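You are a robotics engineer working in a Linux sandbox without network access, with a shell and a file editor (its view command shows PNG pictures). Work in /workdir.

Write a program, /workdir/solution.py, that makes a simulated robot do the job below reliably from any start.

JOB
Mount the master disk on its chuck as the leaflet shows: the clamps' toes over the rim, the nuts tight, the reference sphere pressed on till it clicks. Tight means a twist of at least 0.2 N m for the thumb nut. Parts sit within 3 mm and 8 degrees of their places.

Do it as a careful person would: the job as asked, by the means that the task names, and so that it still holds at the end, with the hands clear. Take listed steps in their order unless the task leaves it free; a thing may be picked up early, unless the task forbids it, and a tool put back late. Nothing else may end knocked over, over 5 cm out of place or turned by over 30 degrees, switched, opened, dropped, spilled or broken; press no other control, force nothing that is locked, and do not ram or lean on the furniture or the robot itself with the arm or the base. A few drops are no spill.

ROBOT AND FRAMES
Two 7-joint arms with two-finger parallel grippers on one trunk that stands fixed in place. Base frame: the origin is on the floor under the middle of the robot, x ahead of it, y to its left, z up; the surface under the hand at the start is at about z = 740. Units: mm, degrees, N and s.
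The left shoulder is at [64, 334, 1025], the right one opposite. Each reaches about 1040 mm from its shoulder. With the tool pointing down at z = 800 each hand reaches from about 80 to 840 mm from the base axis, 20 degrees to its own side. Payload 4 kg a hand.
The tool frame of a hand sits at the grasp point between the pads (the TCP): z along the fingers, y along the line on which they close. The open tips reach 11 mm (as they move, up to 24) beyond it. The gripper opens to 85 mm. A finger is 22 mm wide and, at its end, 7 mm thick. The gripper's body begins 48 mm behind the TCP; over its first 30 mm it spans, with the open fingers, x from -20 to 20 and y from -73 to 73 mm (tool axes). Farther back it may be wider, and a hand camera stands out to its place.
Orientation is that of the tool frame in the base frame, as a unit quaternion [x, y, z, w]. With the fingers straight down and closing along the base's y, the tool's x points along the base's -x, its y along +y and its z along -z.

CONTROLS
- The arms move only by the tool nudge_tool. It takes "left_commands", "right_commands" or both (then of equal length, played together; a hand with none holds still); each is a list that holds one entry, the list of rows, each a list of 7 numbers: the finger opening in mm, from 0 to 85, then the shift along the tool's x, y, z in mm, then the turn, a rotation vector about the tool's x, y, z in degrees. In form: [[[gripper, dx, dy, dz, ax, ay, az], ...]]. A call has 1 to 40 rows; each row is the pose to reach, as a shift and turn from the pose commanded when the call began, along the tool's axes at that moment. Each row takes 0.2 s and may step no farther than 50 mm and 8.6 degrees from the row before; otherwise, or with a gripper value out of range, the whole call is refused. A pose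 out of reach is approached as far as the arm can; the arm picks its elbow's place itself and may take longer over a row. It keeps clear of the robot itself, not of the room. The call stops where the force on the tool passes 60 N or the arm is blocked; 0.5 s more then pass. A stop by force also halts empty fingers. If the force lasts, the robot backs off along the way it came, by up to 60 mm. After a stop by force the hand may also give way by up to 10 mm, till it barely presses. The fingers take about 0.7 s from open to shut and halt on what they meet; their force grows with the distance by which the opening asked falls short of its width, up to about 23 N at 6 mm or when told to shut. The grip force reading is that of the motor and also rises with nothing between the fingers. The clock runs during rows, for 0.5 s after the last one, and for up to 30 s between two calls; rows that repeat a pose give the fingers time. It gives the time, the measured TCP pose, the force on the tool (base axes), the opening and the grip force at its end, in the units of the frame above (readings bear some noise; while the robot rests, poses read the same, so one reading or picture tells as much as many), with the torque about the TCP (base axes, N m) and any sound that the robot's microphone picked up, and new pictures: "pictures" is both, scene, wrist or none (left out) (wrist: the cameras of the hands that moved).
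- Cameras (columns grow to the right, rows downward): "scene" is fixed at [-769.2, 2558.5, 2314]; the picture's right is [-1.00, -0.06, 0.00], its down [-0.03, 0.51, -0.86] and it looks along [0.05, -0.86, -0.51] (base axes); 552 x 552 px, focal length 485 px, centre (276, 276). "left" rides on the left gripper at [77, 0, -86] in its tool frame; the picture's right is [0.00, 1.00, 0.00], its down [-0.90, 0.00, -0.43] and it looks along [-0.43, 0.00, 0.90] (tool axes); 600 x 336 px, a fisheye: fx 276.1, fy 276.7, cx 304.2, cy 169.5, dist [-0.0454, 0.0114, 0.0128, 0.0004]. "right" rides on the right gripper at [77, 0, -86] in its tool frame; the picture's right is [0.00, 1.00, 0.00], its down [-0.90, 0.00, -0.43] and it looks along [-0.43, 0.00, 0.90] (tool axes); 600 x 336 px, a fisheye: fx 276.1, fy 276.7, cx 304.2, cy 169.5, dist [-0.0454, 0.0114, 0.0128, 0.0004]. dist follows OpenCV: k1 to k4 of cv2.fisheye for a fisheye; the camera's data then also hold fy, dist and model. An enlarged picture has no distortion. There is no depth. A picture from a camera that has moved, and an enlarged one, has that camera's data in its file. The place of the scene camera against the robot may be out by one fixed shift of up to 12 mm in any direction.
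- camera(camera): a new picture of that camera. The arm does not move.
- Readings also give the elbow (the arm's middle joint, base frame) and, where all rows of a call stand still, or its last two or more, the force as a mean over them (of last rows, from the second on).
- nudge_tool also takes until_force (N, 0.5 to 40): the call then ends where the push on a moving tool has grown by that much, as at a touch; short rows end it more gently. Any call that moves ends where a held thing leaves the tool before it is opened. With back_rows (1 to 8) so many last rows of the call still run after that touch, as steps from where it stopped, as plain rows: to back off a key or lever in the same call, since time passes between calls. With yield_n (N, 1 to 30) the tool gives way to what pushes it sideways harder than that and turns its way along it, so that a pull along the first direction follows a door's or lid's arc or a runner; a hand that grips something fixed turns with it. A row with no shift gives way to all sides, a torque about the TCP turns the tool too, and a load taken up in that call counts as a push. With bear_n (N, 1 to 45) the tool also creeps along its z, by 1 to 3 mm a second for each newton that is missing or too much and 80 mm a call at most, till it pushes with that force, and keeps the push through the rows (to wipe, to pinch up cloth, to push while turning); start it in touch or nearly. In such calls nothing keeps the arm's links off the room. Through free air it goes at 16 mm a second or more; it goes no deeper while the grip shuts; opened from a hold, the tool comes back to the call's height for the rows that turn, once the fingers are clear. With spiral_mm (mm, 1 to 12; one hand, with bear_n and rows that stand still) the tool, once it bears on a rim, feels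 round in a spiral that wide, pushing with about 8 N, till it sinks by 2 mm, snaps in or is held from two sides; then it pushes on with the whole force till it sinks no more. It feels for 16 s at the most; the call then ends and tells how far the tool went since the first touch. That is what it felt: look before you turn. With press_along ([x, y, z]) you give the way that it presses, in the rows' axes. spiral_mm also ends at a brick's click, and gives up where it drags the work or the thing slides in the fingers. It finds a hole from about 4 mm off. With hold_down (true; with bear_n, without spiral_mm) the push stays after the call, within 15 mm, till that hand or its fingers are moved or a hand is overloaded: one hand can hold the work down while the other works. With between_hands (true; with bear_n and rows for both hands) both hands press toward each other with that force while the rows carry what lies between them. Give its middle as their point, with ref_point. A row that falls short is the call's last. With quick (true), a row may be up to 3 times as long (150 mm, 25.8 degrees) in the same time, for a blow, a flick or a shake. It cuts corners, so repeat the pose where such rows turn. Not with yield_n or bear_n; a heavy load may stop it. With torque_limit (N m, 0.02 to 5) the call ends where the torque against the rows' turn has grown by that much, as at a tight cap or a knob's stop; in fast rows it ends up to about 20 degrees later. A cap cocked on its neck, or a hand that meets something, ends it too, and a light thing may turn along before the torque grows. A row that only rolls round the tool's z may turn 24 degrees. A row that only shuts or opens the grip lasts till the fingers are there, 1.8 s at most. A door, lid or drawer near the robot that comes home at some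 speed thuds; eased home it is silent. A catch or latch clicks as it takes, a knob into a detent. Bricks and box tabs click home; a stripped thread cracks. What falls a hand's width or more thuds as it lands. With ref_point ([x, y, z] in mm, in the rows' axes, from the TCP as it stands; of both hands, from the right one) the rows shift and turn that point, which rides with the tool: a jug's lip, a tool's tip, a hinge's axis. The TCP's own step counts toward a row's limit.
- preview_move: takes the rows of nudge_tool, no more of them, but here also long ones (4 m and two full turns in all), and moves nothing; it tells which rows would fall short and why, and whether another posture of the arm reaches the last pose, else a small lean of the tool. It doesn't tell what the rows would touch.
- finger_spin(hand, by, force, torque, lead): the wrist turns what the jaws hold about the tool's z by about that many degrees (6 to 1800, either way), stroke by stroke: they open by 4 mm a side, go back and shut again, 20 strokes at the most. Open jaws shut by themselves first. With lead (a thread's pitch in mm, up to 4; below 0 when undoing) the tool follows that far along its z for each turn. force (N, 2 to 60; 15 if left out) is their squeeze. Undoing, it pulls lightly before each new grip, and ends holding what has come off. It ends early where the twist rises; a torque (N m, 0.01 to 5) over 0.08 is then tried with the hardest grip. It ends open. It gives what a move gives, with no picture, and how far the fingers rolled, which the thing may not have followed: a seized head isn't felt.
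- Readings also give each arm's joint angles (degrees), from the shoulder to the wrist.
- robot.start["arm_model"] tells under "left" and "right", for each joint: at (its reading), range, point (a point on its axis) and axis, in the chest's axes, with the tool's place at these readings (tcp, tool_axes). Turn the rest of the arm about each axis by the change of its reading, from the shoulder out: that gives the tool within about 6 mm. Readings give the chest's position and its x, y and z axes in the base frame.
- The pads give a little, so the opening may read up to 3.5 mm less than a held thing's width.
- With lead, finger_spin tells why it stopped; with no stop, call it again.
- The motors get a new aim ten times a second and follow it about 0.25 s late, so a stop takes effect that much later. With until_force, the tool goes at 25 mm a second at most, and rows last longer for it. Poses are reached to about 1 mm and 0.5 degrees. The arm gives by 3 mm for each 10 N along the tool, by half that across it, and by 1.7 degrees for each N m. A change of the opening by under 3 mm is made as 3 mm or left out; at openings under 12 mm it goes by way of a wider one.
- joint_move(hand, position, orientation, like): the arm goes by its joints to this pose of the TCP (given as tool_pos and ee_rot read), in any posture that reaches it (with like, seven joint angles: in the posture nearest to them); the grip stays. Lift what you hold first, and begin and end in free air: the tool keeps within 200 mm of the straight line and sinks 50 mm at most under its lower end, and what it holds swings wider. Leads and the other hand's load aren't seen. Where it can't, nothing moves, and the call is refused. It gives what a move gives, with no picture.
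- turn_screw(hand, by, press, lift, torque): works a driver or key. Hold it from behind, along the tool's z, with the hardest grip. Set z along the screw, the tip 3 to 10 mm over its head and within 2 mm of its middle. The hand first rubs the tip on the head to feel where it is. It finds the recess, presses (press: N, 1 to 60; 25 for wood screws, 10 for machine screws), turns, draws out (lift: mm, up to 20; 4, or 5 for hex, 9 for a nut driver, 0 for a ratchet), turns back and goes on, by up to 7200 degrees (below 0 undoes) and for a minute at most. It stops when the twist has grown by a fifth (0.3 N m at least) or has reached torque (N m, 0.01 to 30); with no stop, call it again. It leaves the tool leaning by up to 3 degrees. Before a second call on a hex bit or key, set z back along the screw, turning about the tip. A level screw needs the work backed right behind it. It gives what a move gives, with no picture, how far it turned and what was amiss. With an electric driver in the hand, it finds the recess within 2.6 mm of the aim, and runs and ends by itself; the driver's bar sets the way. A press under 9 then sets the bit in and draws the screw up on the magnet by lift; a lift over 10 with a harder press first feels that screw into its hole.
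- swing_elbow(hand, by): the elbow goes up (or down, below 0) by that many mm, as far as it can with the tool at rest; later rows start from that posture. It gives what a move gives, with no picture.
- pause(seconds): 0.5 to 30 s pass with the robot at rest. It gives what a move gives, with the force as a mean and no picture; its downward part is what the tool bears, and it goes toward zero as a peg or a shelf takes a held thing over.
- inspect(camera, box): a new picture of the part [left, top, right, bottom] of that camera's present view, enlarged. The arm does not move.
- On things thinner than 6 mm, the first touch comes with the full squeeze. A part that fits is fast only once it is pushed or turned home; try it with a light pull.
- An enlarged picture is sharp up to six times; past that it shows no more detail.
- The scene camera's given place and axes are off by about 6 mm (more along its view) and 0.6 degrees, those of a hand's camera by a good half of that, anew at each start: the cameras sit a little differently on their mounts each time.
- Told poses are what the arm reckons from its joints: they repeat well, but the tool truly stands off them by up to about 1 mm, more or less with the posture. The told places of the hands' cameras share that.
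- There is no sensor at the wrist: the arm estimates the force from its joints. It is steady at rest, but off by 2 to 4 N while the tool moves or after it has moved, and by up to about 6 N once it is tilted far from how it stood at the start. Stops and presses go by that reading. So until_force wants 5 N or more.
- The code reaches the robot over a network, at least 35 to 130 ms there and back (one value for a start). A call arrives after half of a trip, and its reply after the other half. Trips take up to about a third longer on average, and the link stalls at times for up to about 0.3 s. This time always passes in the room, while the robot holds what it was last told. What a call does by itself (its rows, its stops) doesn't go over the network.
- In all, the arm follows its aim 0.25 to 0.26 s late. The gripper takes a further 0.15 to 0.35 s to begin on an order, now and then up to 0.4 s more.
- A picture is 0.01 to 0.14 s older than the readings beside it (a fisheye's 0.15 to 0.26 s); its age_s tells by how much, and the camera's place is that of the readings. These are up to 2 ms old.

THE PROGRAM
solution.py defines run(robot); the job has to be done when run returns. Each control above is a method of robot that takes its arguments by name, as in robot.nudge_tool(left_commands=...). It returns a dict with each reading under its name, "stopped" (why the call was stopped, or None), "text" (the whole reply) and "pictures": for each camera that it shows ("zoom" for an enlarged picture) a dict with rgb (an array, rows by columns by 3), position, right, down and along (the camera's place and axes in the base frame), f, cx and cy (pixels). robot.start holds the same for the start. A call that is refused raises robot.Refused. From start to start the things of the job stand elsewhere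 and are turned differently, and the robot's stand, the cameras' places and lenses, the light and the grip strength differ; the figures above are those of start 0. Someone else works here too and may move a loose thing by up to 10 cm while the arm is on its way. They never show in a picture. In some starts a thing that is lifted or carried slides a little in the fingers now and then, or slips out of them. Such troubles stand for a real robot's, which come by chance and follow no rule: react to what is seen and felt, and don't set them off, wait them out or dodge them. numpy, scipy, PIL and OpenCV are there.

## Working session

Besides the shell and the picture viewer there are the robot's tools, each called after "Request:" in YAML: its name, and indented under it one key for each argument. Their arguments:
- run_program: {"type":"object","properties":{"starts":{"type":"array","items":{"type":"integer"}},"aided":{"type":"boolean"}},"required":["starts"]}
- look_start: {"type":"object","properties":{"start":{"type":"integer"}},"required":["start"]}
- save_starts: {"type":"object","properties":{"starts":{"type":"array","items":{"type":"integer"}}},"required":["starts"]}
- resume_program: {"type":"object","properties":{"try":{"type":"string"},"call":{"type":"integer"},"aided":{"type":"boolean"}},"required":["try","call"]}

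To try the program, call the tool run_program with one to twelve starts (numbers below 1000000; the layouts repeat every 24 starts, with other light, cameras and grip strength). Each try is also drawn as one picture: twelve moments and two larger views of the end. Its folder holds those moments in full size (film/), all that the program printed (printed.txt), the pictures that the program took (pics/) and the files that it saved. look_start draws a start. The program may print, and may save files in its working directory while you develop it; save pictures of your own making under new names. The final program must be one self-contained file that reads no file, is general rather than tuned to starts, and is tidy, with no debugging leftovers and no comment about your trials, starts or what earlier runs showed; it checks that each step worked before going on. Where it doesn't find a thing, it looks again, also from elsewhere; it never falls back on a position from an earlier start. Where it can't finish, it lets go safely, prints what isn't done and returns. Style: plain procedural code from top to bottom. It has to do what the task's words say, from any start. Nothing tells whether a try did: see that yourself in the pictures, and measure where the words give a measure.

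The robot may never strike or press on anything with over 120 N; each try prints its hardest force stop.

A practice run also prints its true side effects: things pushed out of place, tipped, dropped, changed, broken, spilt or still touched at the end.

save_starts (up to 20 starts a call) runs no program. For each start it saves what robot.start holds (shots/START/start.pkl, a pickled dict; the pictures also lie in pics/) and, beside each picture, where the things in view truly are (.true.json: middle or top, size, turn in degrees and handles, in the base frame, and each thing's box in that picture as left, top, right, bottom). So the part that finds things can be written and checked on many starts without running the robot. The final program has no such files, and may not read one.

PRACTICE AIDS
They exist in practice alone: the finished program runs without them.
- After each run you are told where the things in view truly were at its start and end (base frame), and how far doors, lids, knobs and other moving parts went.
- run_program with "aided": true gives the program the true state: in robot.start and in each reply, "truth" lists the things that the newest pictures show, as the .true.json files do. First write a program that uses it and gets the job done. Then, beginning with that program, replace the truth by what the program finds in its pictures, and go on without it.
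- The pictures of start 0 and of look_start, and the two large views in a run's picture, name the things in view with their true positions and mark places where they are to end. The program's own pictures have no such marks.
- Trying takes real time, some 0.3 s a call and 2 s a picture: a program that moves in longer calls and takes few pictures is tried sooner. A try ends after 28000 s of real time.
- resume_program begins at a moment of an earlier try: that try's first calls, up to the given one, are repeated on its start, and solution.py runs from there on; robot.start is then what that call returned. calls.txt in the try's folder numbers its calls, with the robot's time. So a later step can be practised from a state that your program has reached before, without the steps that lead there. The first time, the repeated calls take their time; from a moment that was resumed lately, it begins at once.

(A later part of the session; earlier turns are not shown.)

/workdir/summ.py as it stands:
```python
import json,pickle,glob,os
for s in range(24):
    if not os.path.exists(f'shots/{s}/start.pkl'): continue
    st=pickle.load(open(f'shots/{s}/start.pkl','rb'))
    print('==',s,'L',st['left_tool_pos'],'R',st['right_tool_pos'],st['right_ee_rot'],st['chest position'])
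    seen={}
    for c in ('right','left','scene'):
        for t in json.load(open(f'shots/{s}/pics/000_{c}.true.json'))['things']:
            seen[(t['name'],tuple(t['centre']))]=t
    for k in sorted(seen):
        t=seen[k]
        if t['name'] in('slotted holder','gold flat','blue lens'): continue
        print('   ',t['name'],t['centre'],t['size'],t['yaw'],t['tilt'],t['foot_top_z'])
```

```bash
cd /workdir; python3 summ.py > summ.txt; tail -n +221 summ.txt; cat > montage.py <<'E'
import sys
from PIL import Image
def montage(files,out,cols=3,scale=1.0):
    ims=[Image.open(f).convert('RGB') for f in files]
    w=int(max(i.width for i in ims)*scale);h=int(max(i.height for i in ims)*scale)
    rows=(len(ims)+cols-1)//cols
    M=Image.new('RGB',(w*cols,h*rows))
    for k,i in enumerate(ims):
        M.paste(i.resize((int(i.width*scale),int(i.height*scale)),Image.LANCZOS),((k%cols)*w,(k//cols)*h))
    M.save(out)
if __name__=='__main__':
    montage(sys.argv[4:],sys.argv[1],int(sys.argv[2]),float(sys.argv[3]))
E
python3 montage.py pics/m0.png 3 1 $(for s in $(seq 0 11); do echo shots/$s/pics/000_right.png; done); python3 montage.py pics/m1.png 3 1 $(for s in $(seq 12 23); do echo shots/$s/pics/000_right.png; done)
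```

```text
    toe clamp [579.0, -605.0, 753.0] [39.0, 20.0, 27.0] -24.0 0 [740.0, 767.0]
    toe clamp [642.0, -644.0, 753.0] [39.0, 20.0, 27.0] 46.0 0 [740.0, 767.0]
== 17 L [542.9, -10.8, 1063.4] R [506.8, -556.8, 1004.8] [0.0, 1.0, 0.0, 0.001] [0.0, 0.0, 1024.8]
    chuck plate [657.0, -443.0, 765.0] [200.0, 200.0, 50.0] -91.0 0 [740.0, 790.0]
    disk rest [441.0, -364.0, 752.0] [22.0, 22.0, 24.0] -76.0 0 [740.0, 764.0]
    disk rest [498.0, -378.0, 752.0] [22.0, 22.0, 24.0] 96.0 0 [740.0, 764.0]
    disk rest [508.0, -475.0, 752.0] [22.0, 22.0, 24.0] 91.0 0 [740.0, 764.0]
    master disk [674.0, -224.0, 765.0] [120.0, 119.0, 35.0] 119.0 0 [748.0, 783.0]
    reference sphere [662.0, -656.0, 750.0] [22.0, 22.0, 38.0] 5.0 100 [736.0, 764.0]
    thumb nut [428.0, -494.0, 747.0] [26.0, 26.0, 15.0] 17.0 0 [740.0, 755.0]
    thumb nut [660.0, -605.0, 747.0] [26.0, 26.0, 15.0] 158.0 0 [740.0, 755.0]
    thumb nut [661.0, -710.0, 747.0] [26.0, 26.0, 15.0] 74.0 0 [740.0, 755.0]
    toe clamp [488.0, -601.0, 753.0] [39.0, 20.0, 27.0] -65.0 0 [740.0, 767.0]
    toe clamp [558.0, -674.0, 753.0] [39.0, 20.0, 27.0] 153.0 0 [740.0, 767.0]
    toe clamp [734.0, -583.0, 753.0] [39.0, 20.0, 27.0] 158.0 0 [740.0, 767.0]
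    white screen [674.0, -15.0, 768.0] [36.0, 8.0, 46.0] -90.0 0 [745.0, 791.0]
== 18 L [455.1, -67.9, 1090.3] R [412.7, -572.1, 1000.9] [0.0, 1.0, 0.001, -0.001] [-0.1, -0.0, 1024.8]
    chuck plate [605.0, -378.0, 765.0] [200.0, 200.0, 50.0] -91.0 0 [740.0, 790.0]
    disk rest [303.0, -205.0, 752.0] [22.0, 22.0, 24.0] -144.0 0 [740.0, 764.0]
    disk rest [430.0, -186.0, 752.0] [22.0, 22.0, 24.0] 87.0 0 [740.0, 764.0]
    disk rest [584.0, -560.0, 752.0] [22.0, 22.0, 24.0] 78.0 0 [740.0, 764.0]
    master disk [629.0, -170.0, 765.0] [120.0, 119.0, 35.0] -11.0 7 [737.0, 792.0]
    reference sphere [387.0, -568.0, 750.0] [22.0, 22.0, 38.0] -21.0 100 [736.0, 764.0]
    thumb nut [447.0, -546.0, 747.0] [26.0, 26.0, 15.0] 88.0 0 [740.0, 755.0]
    thumb nut [606.0, -641.0, 747.0] [26.0, 26.0, 15.0] 131.0 0 [740.0, 755.0]
    thumb nut [650.0, -543.0, 747.0] [26.0, 26.0, 15.0] -43.0 0 [740.0, 755.0]
    toe clamp [389.0, -372.0, 753.0] [39.0, 20.0, 27.0] -80.0 0 [740.0, 767.0]
    toe clamp [481.0, -242.0, 753.0] [39.0, 20.0, 27.0] -150.0 0 [740.0, 767.0]
    toe clamp [523.0, -656.0, 753.0] [39.0, 20.0, 27.0] 24.0 0 [740.0, 767.0]
== 19 L [376.1, -8.1, 987.1] R [387.1, -532.8, 1035.7] [0.0, 1.0, 0.0, 0.0] [0.1, -0.0, 1024.8]
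    chuck plate [585.0, -388.0, 765.0] [200.0, 200.0, 50.0] -108.0 0 [740.0, 790.0]
    disk rest [391.0, -426.0, 752.0] [22.0, 22.0, 24.0] 158.0 0 [740.0, 764.0]
    disk rest [522.0, -159.0, 752.0] [22.0, 22.0, 24.0] 126.0 0 [740.0, 764.0]
    disk rest [742.0, -411.0, 752.0] [22.0, 22.0, 24.0] -168.0 0 [740.0, 764.0]
    master disk [412.0, -182.0, 757.0] [120.0, 119.0, 35.0] 91.0 0 [740.0, 775.0]
    reference sphere [525.0, -631.0, 750.0] [22.0, 22.0, 38.0] -54.0 100 [736.0, 764.0]
    thumb nut [544.0, -572.0, 747.0] [26.0, 26.0, 15.0] 29.0 0 [740.0, 755.0]
    thumb nut [640.0, -563.0, 747.0] [26.0, 26.0, 15.0] 9.0 0 [740.0, 755.0]
    thumb nut [685.0, -664.0, 747.0] [26.0, 26.0, 15.0] -37.0 0 [740.0, 755.0]
    toe clamp [466.0, -672.0, 753.0] [39.0, 20.0, 27.0] -77.0 0 [740.0, 767.0]
    toe clamp [548.0, -708.0, 753.0] [39.0, 20.0, 27.0] 175.0 0 [740.0, 767.0]
    toe clamp [733.0, -616.0, 753.0] [39.0, 20.0, 27.0] 85.0 0 [740.0, 767.0]
== 20 L [374.8, -36.2, 998.6] R [386.4, -591.6, 1002.2] [0.0, 1.0, 0.0, 0.0] [-0.0, 0.2, 1024.8]
    chuck plate [728.0, -373.0, 765.0] [200.0, 200.0, 50.0] -89.0 0 [740.0, 790.0]
    disk rest [472.0, -473.0, 752.0] [22.0, 22.0, 24.0] -118.0 0 [740.0, 764.0]
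    disk rest [508.0, -278.0, 752.0] [22.0, 22.0, 24.0] 93.0 0 [740.0, 764.0]
    disk rest [641.0, -236.0, 752.0] [22.0, 22.0, 24.0] -43.0 0 [740.0, 764.0]
    master disk [750.0, -172.0, 765.0] [120.0, 119.0, 35.0] -98.0 0 [748.0, 783.0]
    reference sphere [514.0, -397.0, 750.0] [22.0, 22.0, 38.0] 96.0 100 [736.0, 764.0]
    thumb nut [578.0, -484.0, 747.0] [26.0, 26.0, 15.0] 121.0 0 [740.0, 755.0]
    thumb nut [646.0, -670.0, 747.0] [26.0, 26.0, 15.0] 178.0 0 [740.0, 755.0]
    thumb nut [788.0, -582.0, 747.0] [26.0, 26.0, 15.0] -16.0 0 [740.0, 755.0]
    toe clamp [562.0, -582.0, 753.0] [39.0, 20.0, 27.0] 93.0 0 [740.0, 767.0]
    toe clamp [630.0, -556.0, 753.0] [39.0, 20.0, 27.0] -175.0 0 [740.0, 767.0]
    toe clamp [700.0, -615.0, 753.0] [39.0, 20.0, 27.0] -129.0 0 [740.0, 767.0]
== 21 L [543.3, -12.4, 1066.3] R [357.2, -550.6, 1029.1] [0.0, 1.0, 0.0, 0.0] [0.2, -0.0, 1024.8]
    chuck plate [652.0, -392.0, 765.0] [200.0, 200.0, 50.0] -87.0 0 [740.0, 790.0]
    disk rest [396.0, -545.0, 752.0] [22.0, 22.0, 24.0] -179.0 0 [740.0, 764.0]
    disk rest [446.0, -314.0, 752.0] [22.0, 22.0, 24.0] -179.0 0 [740.0, 764.0]
    disk rest [501.0, -277.0, 752.0] [22.0, 22.0, 24.0] -131.0 0 [740.0, 764.0]
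    master disk [618.0, -159.0, 763.0] [120.0, 119.0, 35.0] -96.0 5 [740.0, 786.0]
    reference sphere [420.0, -705.0, 750.0] [22.0, 22.0, 38.0] 61.0 100 [736.0, 764.0]
    thumb nut [499.0, -539.0, 747.0] [26.0, 26.0, 15.0] -4.0 0 [740.0, 755.0]
    thumb nut [602.0, -615.0, 747.0] [26.0, 26.0, 15.0] -139.0 0 [740.0, 755.0]
    thumb nut [651.0, -562.0, 747.0] [26.0, 26.0, 15.0] -109.0 0 [740.0, 755.0]
    toe clamp [382.0, -416.0, 753.0] [39.0, 20.0, 27.0] 25.0 0 [740.0, 767.0]
    toe clamp [468.0, -469.0, 753.0] [39.0, 20.0, 27.0] 112.0 0 [740.0, 767.0]
    toe clamp [587.0, -549.0, 753.0] [39.0, 20.0, 27.0] -146.0 0 [740.0, 767.0]
    white screen [624.0, 35.0, 768.0] [36.0, 8.0, 46.0] -90.0 0 [745.0, 791.0]
== 22 L [375.7, -21.3, 1010.9] R [368.9, -519.3, 994.8] [0.0, 1.0, 0.0, 0.0] [0.0, -0.1, 1024.6]
    chuck plate [645.0, -445.0, 765.0] [200.0, 200.0, 50.0] -88.0 0 [740.0, 790.0]
    disk rest [506.0, -210.0, 752.0] [22.0, 22.0, 24.0] -87.0 0 [740.0, 764.0]
    disk rest [549.0, -244.0, 752.0] [22.0, 22.0, 24.0] 0.0 0 [740.0, 764.0]
    disk rest [568.0, -176.0, 752.0] [22.0, 22.0, 24.0] 65.0 0 [740.0, 764.0]
    master disk [742.0, -214.0, 765.0] [120.0, 119.0, 35.0] 82.0 0 [748.0, 783.0]
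    reference sphere [763.0, -665.0, 750.0] [22.0, 22.0, 38.0] 60.0 100 [736.0, 764.0]
    thumb nut [405.0, -538.0, 747.0] [26.0, 26.0, 15.0] 95.0 0 [740.0, 755.0]
    thumb nut [470.0, -586.0, 747.0] [26.0, 26.0, 15.0] 151.0 0 [740.0, 755.0]
    thumb nut [641.0, -621.0, 747.0] [26.0, 26.0, 15.0] 63.0 0 [740.0, 755.0]
    toe clamp [500.0, -524.0, 753.0] [39.0, 20.0, 27.0] 177.0 0 [740.0, 767.0]
    toe clamp [506.0, -338.0, 753.0] [39.0, 20.0, 27.0] -128.0 0 [740.0, 767.0]
    toe clamp [587.0, -596.0, 753.0] [39.0, 20.0, 27.0] 62.0 0 [740.0, 767.0]
== 23 L [375.9, -18.5, 1010.3] R [402.9, -564.7, 991.5] [0.0, 1.0, 0.0, 0.0] [-0.1, -0.0, 1024.7]
    chuck plate [616.0, -383.0, 765.0] [200.0, 200.0, 50.0] -91.0 0 [740.0, 790.0]
    disk rest [417.0, -207.0, 752.0] [22.0, 22.0, 24.0] -148.0 0 [740.0, 764.0]
    disk rest [422.0, -342.0, 752.0] [22.0, 22.0, 24.0] -98.0 0 [740.0, 764.0]
    disk rest [627.0, -556.0, 752.0] [22.0, 22.0, 24.0] 25.0 0 [740.0, 764.0]
    master disk [609.0, -185.0, 763.0] [120.0, 119.0, 35.0] -76.0 5 [740.0, 786.0]
    reference sphere [812.0, -653.0, 750.0] [22.0, 22.0, 38.0] 170.0 100 [736.0, 764.0]
    thumb nut [468.0, -502.0, 747.0] [26.0, 26.0, 15.0] 96.0 0 [740.0, 755.0]
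    thumb nut [478.0, -388.0, 747.0] [26.0, 26.0, 15.0] -172.0 0 [740.0, 755.0]
    thumb nut [541.0, -723.0, 747.0] [26.0, 26.0, 15.0] -30.0 0 [740.0, 755.0]
    toe clamp [453.0, -556.0, 753.0] [39.0, 20.0, 27.0] 101.0 0 [740.0, 767.0]
    toe clamp [548.0, -554.0, 753.0] [39.0, 20.0, 27.0] -93.0 0 [740.0, 767.0]
    toe clamp [730.0, -531.0, 753.0] [39.0, 20.0, 27.0] 82.0 0 [740.0, 767.0]
```

View /workdir/pics/m0.png

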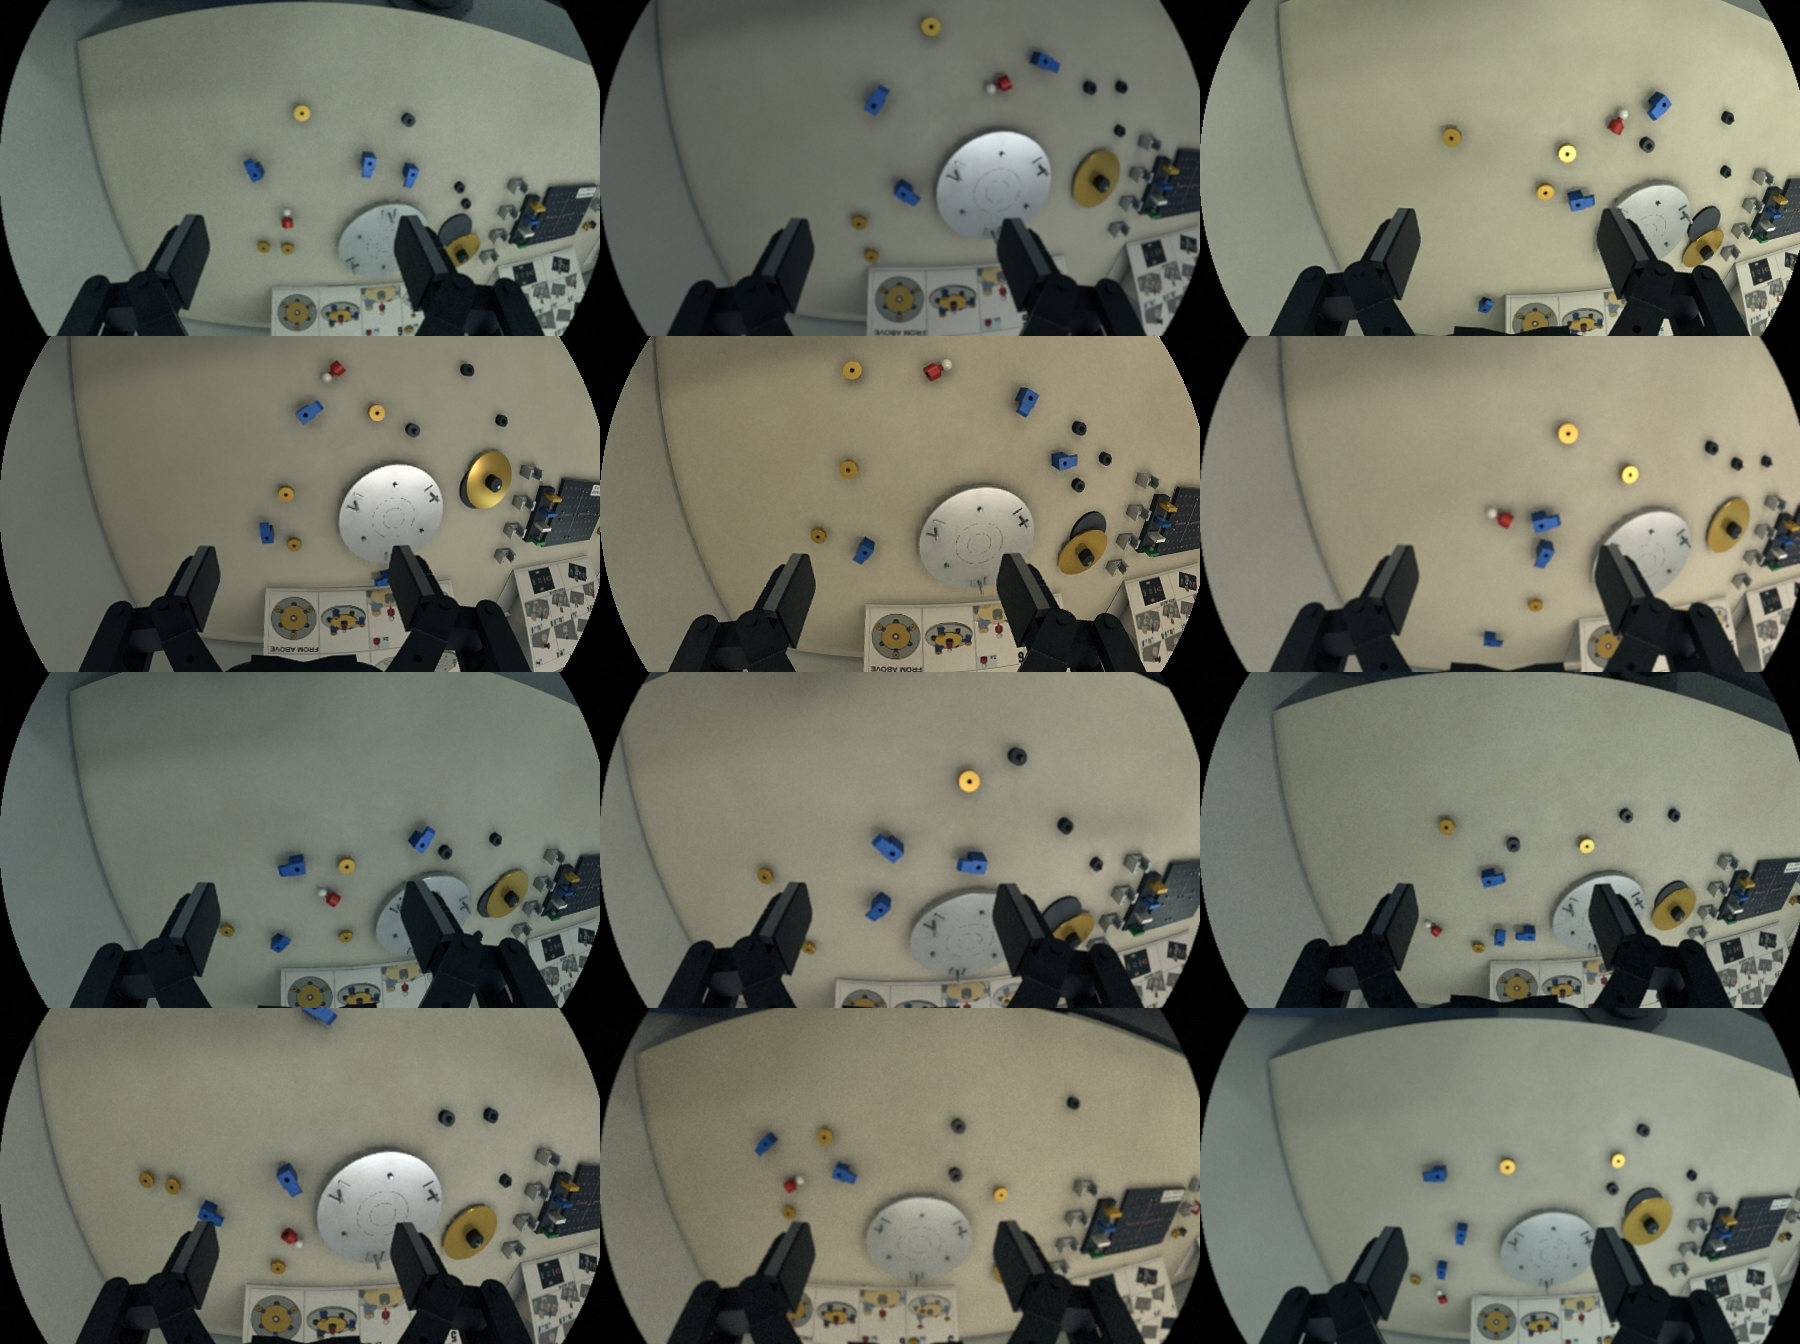

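```bash
cd /workdir; cat > lib0.py <<'E'
import numpy as np, cv2
from scipy.spatial.transform import Rotation as Rot
from PIL import Image

def down(yaw=0.0, pitch=0.0):
    """tool down; yaw about base z; pitch tilts about tool y"""
    R0=np.array([[-1,0,0],[0,1,0],[0,0,-1.]])
    return Rot.from_euler('z',yaw,degrees=True).as_matrix()@R0@Rot.from_euler('y',pitch,degrees=True).as_matrix()

class Arm:
    def __init__(s,robot,hand='right'):
        s.r=robot; s.h=hand; s.last=robot.start
        s.p=np.array(s.last[hand+'_tool_pos'],float); s.R=Rot.from_quat(s.last[hand+'_ee_rot']).as_matrix(); s.g=min(85,s.last[hand+'_finger_gap'])
    def go(s,p,R=None,g=None,step=40,astep=8,hold=0,**kw):
        R=s.R if R is None else R; g=s.g if g is None else g
        d=s.R.T@(np.array(p,float)-s.p); w=Rot.from_matrix(s.R.T@R).as_rotvec(degrees=True)
        n=int(max(1,np.ceil(np.linalg.norm(d)/step),np.ceil(np.linalg.norm(w)/astep)))
        rows=[[float(g),*map(float,d*k/n),*map(float,w*k/n)] for k in range(1,n+1)]
        rows+=[rows[-1]]*hold
        o=s.r.nudge_tool(**{s.h+'_commands':[rows]},**kw)
        s.last=o; s.g=g
        s.p=np.array(o[s.h+'_tool_pos'],float); s.R=Rot.from_quat(o[s.h+'_ee_rot']).as_matrix()
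        return o
E
cat > ex1.py <<'E'
def run(robot):
    a=Arm(robot)
    print(robot.start.keys())
    o=a.go([640,-480,1000],down(0,-25),pictures='wrist'); print(o['text']); print(o.keys())
    o=a.go([720,-440,1000],down(0,-35),pictures='wrist'); print(o['text'])
    o=a.go([760,-440,950],down(0,-45),pictures='wrist'); print(o['text'])
    for b in ([100,0,300,170],[300,0,500,170],[100,100,300,270],[300,100,500,270]):
        o=robot.inspect(camera='right',box=b); print(o['text'], {k:(v if k!='rgb' else v.shape) for k,v in o['pictures']['zoom'].items()})
E
cat lib0.py ex1.py > solution.py
```

```text
(no output)
```

Request:
run_program:
  starts: [0]

```text
start 0: the program ran to its end; ended at 5 s after 7 calls; force stops 0; side effects: none; picture: runs/004_start0/film.png
truly, at the start (base frame, mm): chuck plate middle [731.0, -366.0, 765.0], turned 96.0 degrees; disk rest middle [471.0, -362.0, 752.0], turned 180.0 degrees; disk rest middle [642.0, -191.0, 752.0], turned -172.0 degrees; disk rest middle [602.0, -222.0, 752.0], turned -175.0 degrees; master disk middle [787.0, -154.0, 762.0], turned -88.0 degrees; toe clamp middle [552.0, -428.0, 753.0], turned 175.0 degrees; toe clamp middle [572.0, -347.0, 753.0], turned 171.0 degrees; toe clamp middle [558.0, -622.0, 753.0], turned 25.0 degrees; thumb nut middle [739.0, -618.0, 747.0], turned -13.0 degrees; thumb nut middle [463.0, -540.0, 747.0], turned 152.0 degrees; thumb nut middle [742.0, -569.0, 747.0], turned 70.0 degrees; reference sphere middle [662.0, -568.0, 750.0], turned -178.0 degrees; slotted holder middle [600.0, -50.0, 757.0], turned -90.0 degrees; gold flat middle [648.0, 35.0, 768.0], turned -90.0 degrees; slotted holder middle [670.0, -50.0, 757.0], turned -90.0 degrees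; blue lens middle [686.0, 35.0, 768.0], turned -90.0 degrees
truly, at the end (base frame, mm): chuck plate middle [731.0, -366.0, 765.0], turned 96.0 degrees; disk rest middle [471.0, -362.0, 752.0], turned 180.0 degrees; disk rest middle [602.0, -222.0, 752.0], turned -175.0 degrees; master disk middle [787.0, -154.0, 762.0], turned -88.0 degrees; toe clamp middle [552.0, -428.0, 753.0], turned 175.0 degrees; toe clamp middle [572.0, -347.0, 753.0], turned 171.0 degrees; toe clamp middle [558.0, -622.0, 753.0], turned 25.0 degrees; thumb nut middle [739.0, -618.0, 747.0], turned -13.0 degrees; thumb nut middle [463.0, -540.0, 747.0], turned 152.0 degrees; thumb nut middle [742.0, -569.0, 747.0], turned 70.0 degrees; reference sphere middle [662.0, -568.0, 750.0], turned -178.0 degrees; leaflet middle [969.0, -400.0, 873.0], turned -90.0 degrees; disk pad middle [717.0, -192.0, 744.0], turned 89.0 degrees; slotted holder middle [600.0, -50.0, 757.0], turned -90.0 degrees; gold flat middle [648.0, 35.0, 768.0], turned -90.0 degrees; slotted holder middle [670.0, -50.0, 757.0], turned -90.0 degrees
 21.3, 4.1, 83.2, -1.5, 75.5, 135.1]
left_elbow: [164.9, 217.9, 1417.1]
right_tool_pos: [720.3, -440.0, 1001.0]
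right_ee_rot: [0.0, 0.953, 0.0, 0.303]
right_force: [-0.9, -0.1, 1.1]
right_ft_torque: [-0.12, -0.07, -0.11]
right_finger_gap: 85.2
right_grip_force: 0.1
right_joint angles: [-0.8, 30.5, 19.4, 86.1, -33.6, 34.2, -142.4]
right_elbow: [275.2, -338.9, 1385.9]
right joints allow a turn about the tool's z of: [50.0, -360.0]
chest position: [0.1, 0.1, 1024.8]
chest axes: [[1.0, 0.0, 0.0], [0.0, 1.0, -0.0001], [0.0, 0.0001, 1.0]]
clock: 4.4
left_tool_pos: [376.3, -1.5, 1028.9]
left_ee_rot: [-0.001, 1.0, -0.001, 0.001]
left_force: [0.2, 0.1, 0.1]
left_ft_torque: [-0.02, -0.16, -0.01]
left_finger_gap: 85.2
left_grip_force: 0.0
left_joint angles: [48.9, 21.3, 4.1, 83.2, -1.5, 75.5, 135.2]
left_elbow: [164.9, 217.9, 1417.1]
right_tool_pos: [759.4, -439.9, 948.7]
right_ee_rot: [0.0, 0.924, 0.001, 0.384]
right_force: [-1.2, 0.4, 0.9]
right_ft_torque: [-0.16, -0.06, -0.17]
right_finger_gap: 85.2
right_grip_force: 0.0
right_joint angles: [-14.8, 36.2, -2.6, 92.7, -49.3, 10.6, -121.2]
right_elbow: [299.0, -399.1, 1364.2]
right joints allow a turn about the tool's z of: [70.0, -360.0]
chest position: [0.1, 0.1, 1024.8]
chest axes: [[1.0, 0.0, 0.0], [0.0, 1.0, 0.0], [0.0, 0.0, 1.0]]
1.91 times; it has an f, cx and cy of its own {'position': array([ 644.1, -440.7,  954.3]), 'right': array([-0.001 ,  1.    ,  0.0016]), 'down': array([ 0.3344, -0.0011,  0.9424]), 'along': array([ 0.9424,  0.0016, -0.3344]), 'f': 528.2, 'cx': 607.9, 'cy': 551.0, 'age_s': 0.192, 'rgb': (600, 600, 3)}
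1.99 times; it has an f, cx and cy of its own {'position': array([ 644.2, -440.7,  954.4]), 'right': array([-0.0012,  1.    ,  0.0017]), 'down': array([ 0.3341, -0.0012,  0.9425]), 'along': array([ 0.9425,  0.0017, -0.3341]), 'f': 548.3, 'cx': 9.5, 'cy': 554.2, 'age_s': 0.195, 'rgb': (600, 600, 3)}
2.19 times; it has an f, cx and cy of its own {'position': array([ 644.2, -440.7,  954.5]), 'right': array([-0.0013,  1.    ,  0.0017]), 'down': array([ 0.334 , -0.0012,  0.9426]), 'along': array([ 0.9426,  0.0019, -0.334 ]), 'f': 605.5, 'cx': 609.1, 'cy': 250.1, 'age_s': 0.212, 'rgb': (600, 600, 3)}
2.27 times; it has an f, cx and cy of its own {'position': array([ 644.2, -440.7,  954.5]), 'right': array([-0.0014,  1.    ,  0.0017]), 'down': array([ 0.334 , -0.0011,  0.9426]), 'along': array([ 0.9426,  0.002 , -0.334 ]), 'f': 626.1, 'cx': 9.7, 'cy': 249.5, 'age_s': 0.205, 'rgb': (600, 600, 3)}
```

```bash
cd /workdir; ls -R runs/004_start0; cat runs/004_start0/calls.txt; head -30 runs/004_start0/printed.txt
```

```text
runs/004_start0:
calls.txt
film
film.png
pics
printed.txt
solution.py

runs/004_start0/film:
00_0s.png
01_0s.png
02_0s.png
03_5s.png
04_5s.png
05_5s.png
06_5s.png
07_5s.png
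08_5s.png
09_5s.png
10_5s.png
11_5s.png

runs/004_start0/pics:
000_left.json
000_left.png
000_right.json
000_right.png
000_scene.json
000_scene.png
001_right.json
001_right.png
002_right.json
002_right.png
003_right.json
003_right.png
004_zoom.json
004_zoom.png
005_zoom.json
005_zoom.png
006_zoom.json
006_zoom.png
007_zoom.json
007_zoom.png
1 1.8 s nudge_tool
2 3.1 s nudge_tool
3 4.4 s nudge_tool
4 4.6 s inspect
5 4.8 s inspect
6 4.9 s inspect
7 5.1 s inspect
dict_keys(['stopped', 'text', 'clock', 'left_tool_pos', 'left_ee_rot', 'left_force', 'left_ft_torque', 'left_finger_gap', 'left_grip_force', 'left_joint angles', 'left_elbow', 'right_tool_pos', 'right_ee_rot', 'right_force', 'right_ft_torque', 'right_finger_gap', 'right_grip_force', 'right_joint angles', 'right_elbow', 'chest position', 'chest axes', 'pictures', 'arm_model'])
clock: 1.8
left_tool_pos: [376.1, -1.4, 1029.0]
left_ee_rot: [-0.001, 1.0, -0.001, 0.001]
left_force: [-0.1, 0.0, 0.1]
left_ft_torque: [-0.17, -0.22, 0.07]
left_finger_gap: 85.2
left_grip_force: 0.0
left_joint angles: [48.9, 21.2, 4.1, 83.2, -1.5, 75.5, 135.2]
left_elbow: [164.9, 217.9, 1417.1]
right_tool_pos: [639.7, -480.1, 1000.3]
right_ee_rot: [0.0, 0.977, -0.002, 0.215]
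right_force: [-1.2, -0.1, 0.5]
right_ft_torque: [-0.07, -0.27, -0.18]
right_finger_gap: 85.2
right_grip_force: 0.1
right_joint angles: [-3.2, 26.7, 23.2, 87.5, -26.6, 46.9, -143.1]
right_elbow: [251.0, -346.9, 1400.0]
right joints allow a turn about the tool's z of: [50.0, -360.0]
chest position: [-0.0, 0.1, 1024.8]
chest axes: [[1.0, 0.0, 0.0001], [0.0, 1.0, 0.0], [-0.0001, 0.0, 1.0]]
dict_keys(['stopped', 'text', 'clock', 'left_tool_pos', 'left_ee_rot', 'left_force', 'left_ft_torque', 'left_finger_gap', 'left_grip_force', 'left_joint angles', 'left_elbow', 'right_tool_pos', 'right_ee_rot', 'right_force', 'right_ft_torque', 'right_finger_gap', 'right_grip_force', 'right_joint angles', 'right_elbow', "right joints allow a turn about the tool's z of", 'chest position', 'chest axes', 'pictures'])
clock: 3.1
left_tool_pos: [376.2, -1.4, 1028.9]
left_ee_rot: [-0.001, 1.0, -0.001, 0.001]
left_force: [0.2, 0.4, 0.0]
left_ft_torque: [-0.08, -0.18, 0.06]
left_finger_gap: 85.2
left_grip_force: 0.0
left_joint angles: [48.9, 21.3, 4.1, 83.2, -1.5, 75.5, 135.1]
```

View /workdir/runs/004_start0/film.png

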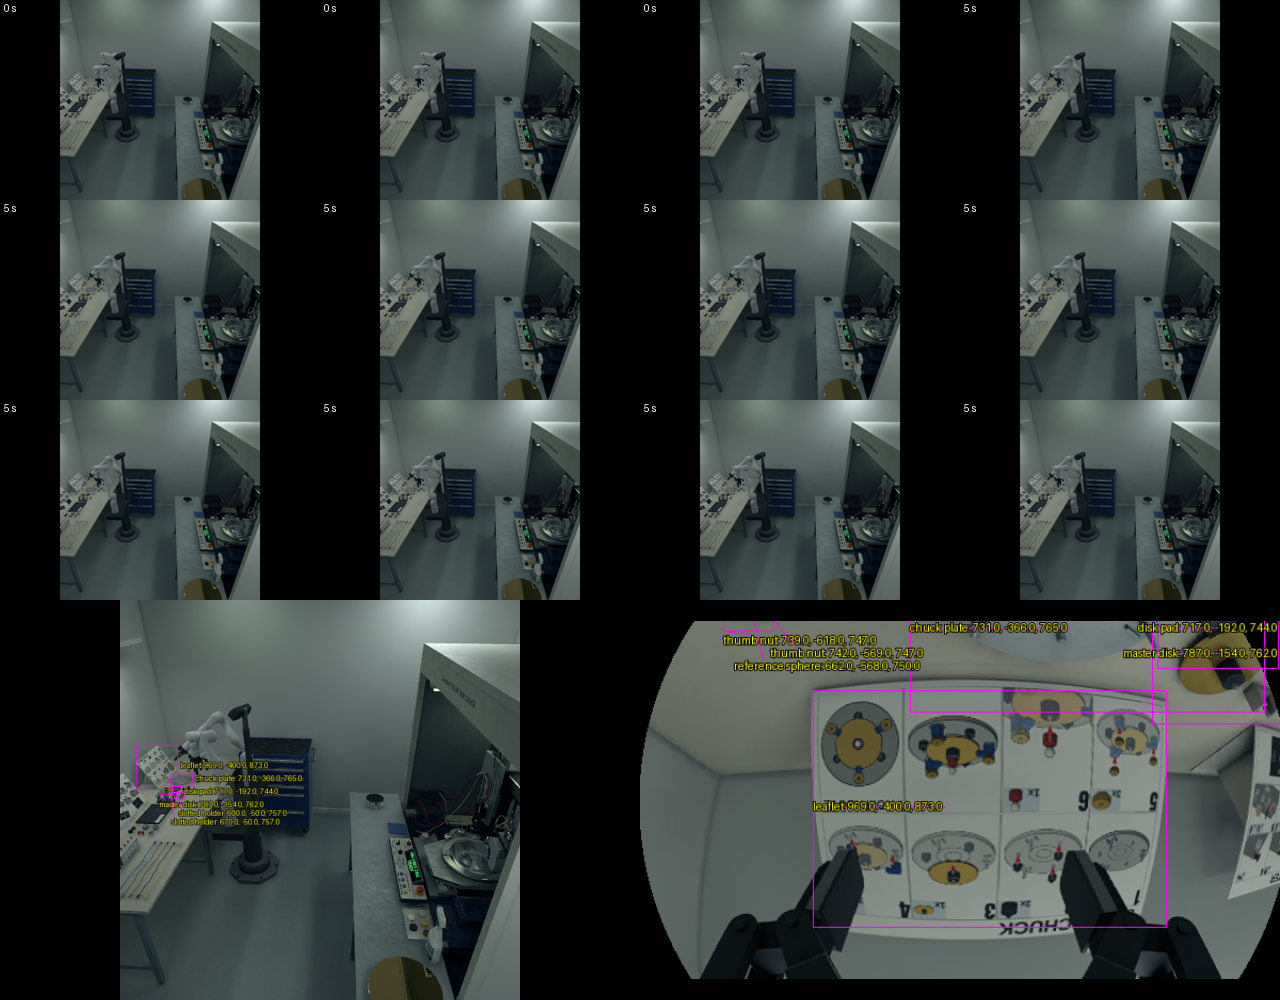

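```bash
cd /workdir; cat >> lib0.py <<'E'

def project(cam,P):
    P=np.atleast_2d(np.array(P,float))-cam['position']
    x,y,z=P@cam['right'],P@cam['down'],P@cam['along']
    if cam.get('model')=='fisheye':
        r=np.hypot(x,y); th=np.arctan2(r,z); k=cam['dist']
        td=th*(1+k[0]*th**2+k[1]*th**4+k[2]*th**6+k[3]*th**8); s=td/np.maximum(r,1e-9)
        return np.c_[cam['cx']+cam['f']*x*s,cam['cy']+cam['fy']*y*s]
    return np.c_[cam['cx']+cam['f']*x/z,cam['cy']+cam['f']*y/z]
def zoom_at(robot,cam,P,half,name='right'):
    u,v=project(cam,P)[0]
    b=[max(0,u-half),max(0,v-half),min(600,u+half),min(336,v+half)]
    return robot.inspect(camera=name,box=[int(round(x)) for x in b])
E
cat > ex1.py <<'E'
def run(robot):
    a=Arm(robot)
    o=a.go([700,-440,1000],down(0,-35))
    o=a.go([759,-440,949],down(0,-45),pictures='wrist')
    for u in (218,312,405,486):
        robot.inspect(camera='right',box=[u-60,55,u+60,190])
    o=a.go([759,-440,1060],down(0,-58),pictures='wrist')
    for u in (218,312,405,486):
        robot.inspect(camera='right',box=[u-65,40,u+65,200])
E
cat lib0.py ex1.py > solution.py
```

```text
(no output)
```

Request:
run_program:
  starts: [0]

```text
start 0: the program ran to its end; ended at 6 s after 11 calls; force stops 0; side effects: none; picture: runs/005_start0/film.png
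truly, at the start (base frame, mm): chuck plate middle [731.0, -366.0, 765.0], turned 96.0 degrees; disk rest middle [471.0, -362.0, 752.0], turned 180.0 degrees; disk rest middle [642.0, -191.0, 752.0], turned -172.0 degrees; disk rest middle [602.0, -222.0, 752.0], turned -175.0 degrees; master disk middle [787.0, -154.0, 762.0], turned -88.0 degrees; toe clamp middle [552.0, -428.0, 753.0], turned 175.0 degrees; toe clamp middle [572.0, -347.0, 753.0], turned 171.0 degrees; toe clamp middle [558.0, -622.0, 753.0], turned 25.0 degrees; thumb nut middle [739.0, -618.0, 747.0], turned -13.0 degrees; thumb nut middle [463.0, -540.0, 747.0], turned 152.0 degrees; thumb nut middle [742.0, -569.0, 747.0], turned 70.0 degrees; reference sphere middle [662.0, -568.0, 750.0], turned -178.0 degrees; slotted holder middle [600.0, -50.0, 757.0], turned -90.0 degrees; gold flat middle [648.0, 35.0, 768.0], turned -90.0 degrees; slotted holder middle [670.0, -50.0, 757.0], turned -90.0 degrees; blue lens middle [686.0, 35.0, 768.0], turned -90.0 degrees
truly, at the end (base frame, mm): chuck plate middle [731.0, -366.0, 765.0], turned 96.0 degrees; disk rest middle [471.0, -362.0, 752.0], turned 180.0 degrees; disk rest middle [602.0, -222.0, 752.0], turned -175.0 degrees; master disk middle [787.0, -154.0, 762.0], turned -88.0 degrees; toe clamp middle [552.0, -428.0, 753.0], turned 175.0 degrees; toe clamp middle [572.0, -347.0, 753.0], turned 171.0 degrees; toe clamp middle [558.0, -622.0, 753.0], turned 25.0 degrees; thumb nut middle [739.0, -618.0, 747.0], turned -13.0 degrees; thumb nut middle [463.0, -540.0, 747.0], turned 152.0 degrees; thumb nut middle [742.0, -569.0, 747.0], turned 70.0 degrees; reference sphere middle [662.0, -568.0, 750.0], turned -178.0 degrees; leaflet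 middle [969.0, -400.0, 873.0], turned -90.0 degrees; slotted holder middle [600.0, -50.0, 757.0], turned -90.0 degrees; gold flat middle [648.0, 35.0, 768.0], turned -90.0 degrees; disk pad middle [717.0, -192.0, 744.0], turned 89.0 degrees; slotted holder middle [670.0, -50.0, 757.0], turned -90.0 degrees
```

```bash
cd /workdir; ls runs/005_start0/pics/*.png; python3 - <<'E'
from PIL import Image
import glob
fs=sorted(glob.glob('runs/005_start0/pics/*zoom.png'))
for name,sel in (('a',fs[4:][::-1]),('b',fs[:4][::-1])):
    M=Image.new('RGB',(1200,1200))
    for k,f in enumerate(sel):
        M.paste(Image.open(f).rotate(180),((k%2)*600,(k//2)*600))
    M.save(f'pics/leaf_{name}.png')
E
```

```text
runs/005_start0/pics/000_left.png
runs/005_start0/pics/000_right.png
runs/005_start0/pics/000_scene.png
runs/005_start0/pics/002_right.png
runs/005_start0/pics/003_zoom.png
runs/005_start0/pics/004_zoom.png
runs/005_start0/pics/005_zoom.png
runs/005_start0/pics/006_zoom.png
runs/005_start0/pics/007_right.png
runs/005_start0/pics/009_zoom.png
runs/005_start0/pics/010_zoom.png
runs/005_start0/pics/011_zoom.png
runs/005_start0/pics/012_zoom.png
```

View /workdir/pics/leaf_a.png

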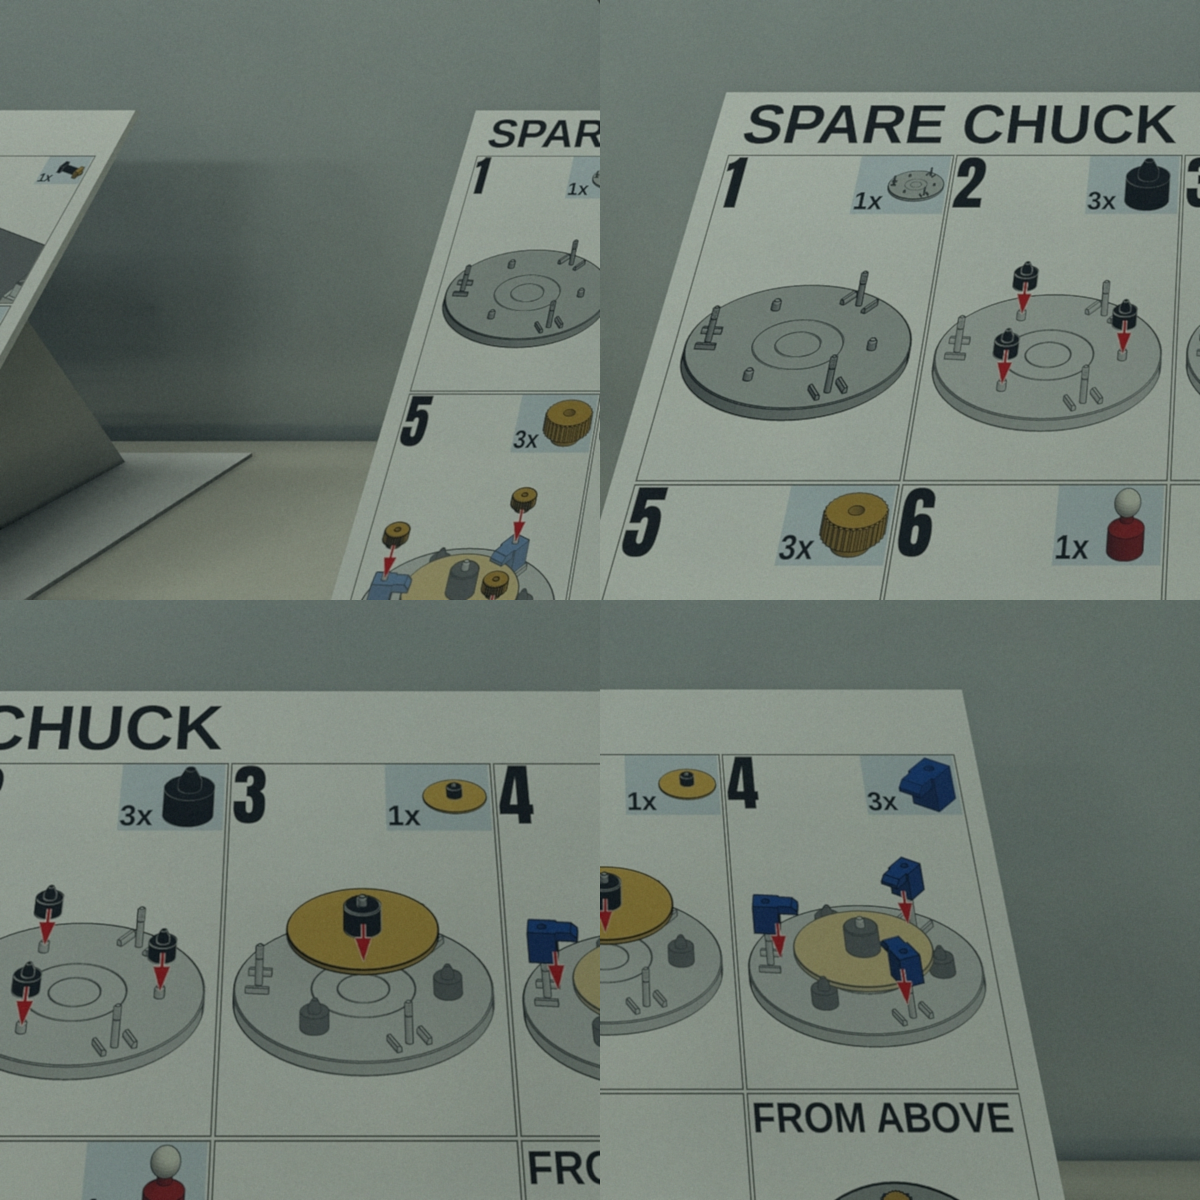

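View /workdir/pics/leaf_b.png

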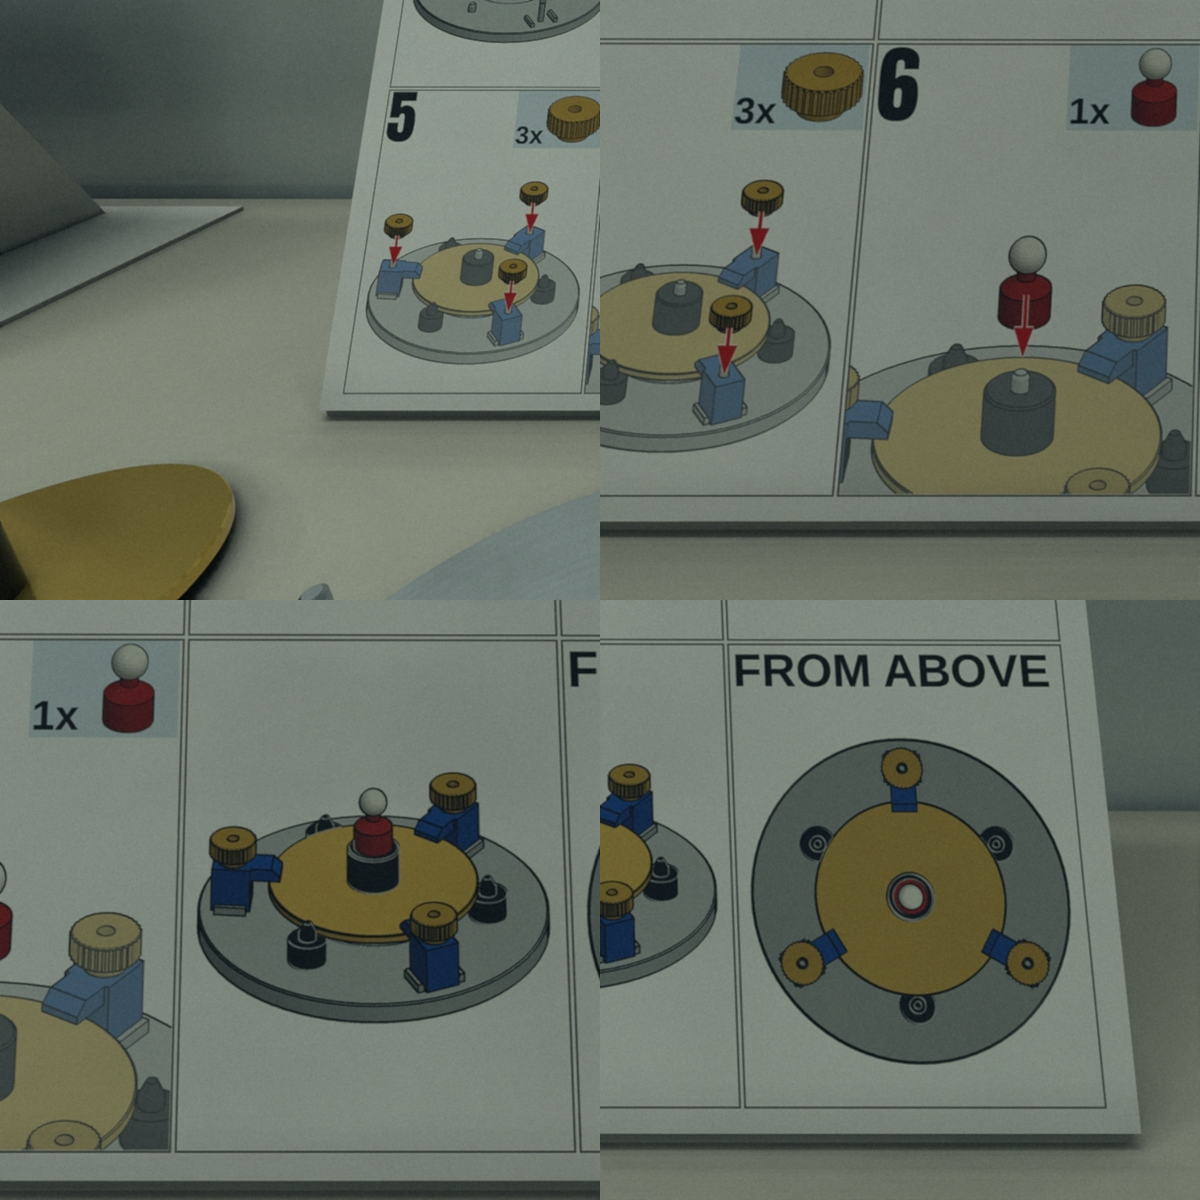

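```bash
cd /workdir; cat >> lib0.py <<'E'
CAM=np.array([77,0,-86.])
def view_pose(P,dist,yaw,pitch,off=0):
    """tool pose with the camera's axis (tilted by off) through P at dist"""
    R=down(yaw,pitch); a=np.radians(25.4+off)
    al=R@np.array([-np.sin(a),0,np.cos(a)])
    return np.array(P,float)-al*dist-R@CAM,R
E
cat > ex1.py <<'E'
def run(robot):
    a=Arm(robot)
    C=np.array([731,-366,752.])
    def look(P,dist,yaw,pitch,half,off=0,more=()):
        p,R=view_pose(P,dist,yaw,pitch,off)
        a.go([*p[:2],max(p[2],900)],R)
        o=a.go(p,R,hold=2,pictures='wrist'); print(o['stopped'],p,o['right_tool_pos'])
        cam=o['pictures']['right']
        zoom_at(robot,cam,P,half)
        for Q,h in more: zoom_at(robot,cam,Q,h)
    look(C,260,0,0,125,-15)
    look(C,230,0,-30,140,-10)
    look([552,-428,753],170,0,0,50,-10)
    look([558,-622,753],170,-50,-35,50,-10,[([662,-568,750],50)])
    look([662,-568,750],170,70,-20,50,-10,)
    look([463,-540,747],170,0,-35,50,-10,)
    look([471,-362,752],170,0,-35,50,-10,[([552,-428,753],50)])
    look([787,-154,762],200,20,-30,100,-10,)
E
cat lib0.py ex1.py > solution.py
```

```text
(no output)
```

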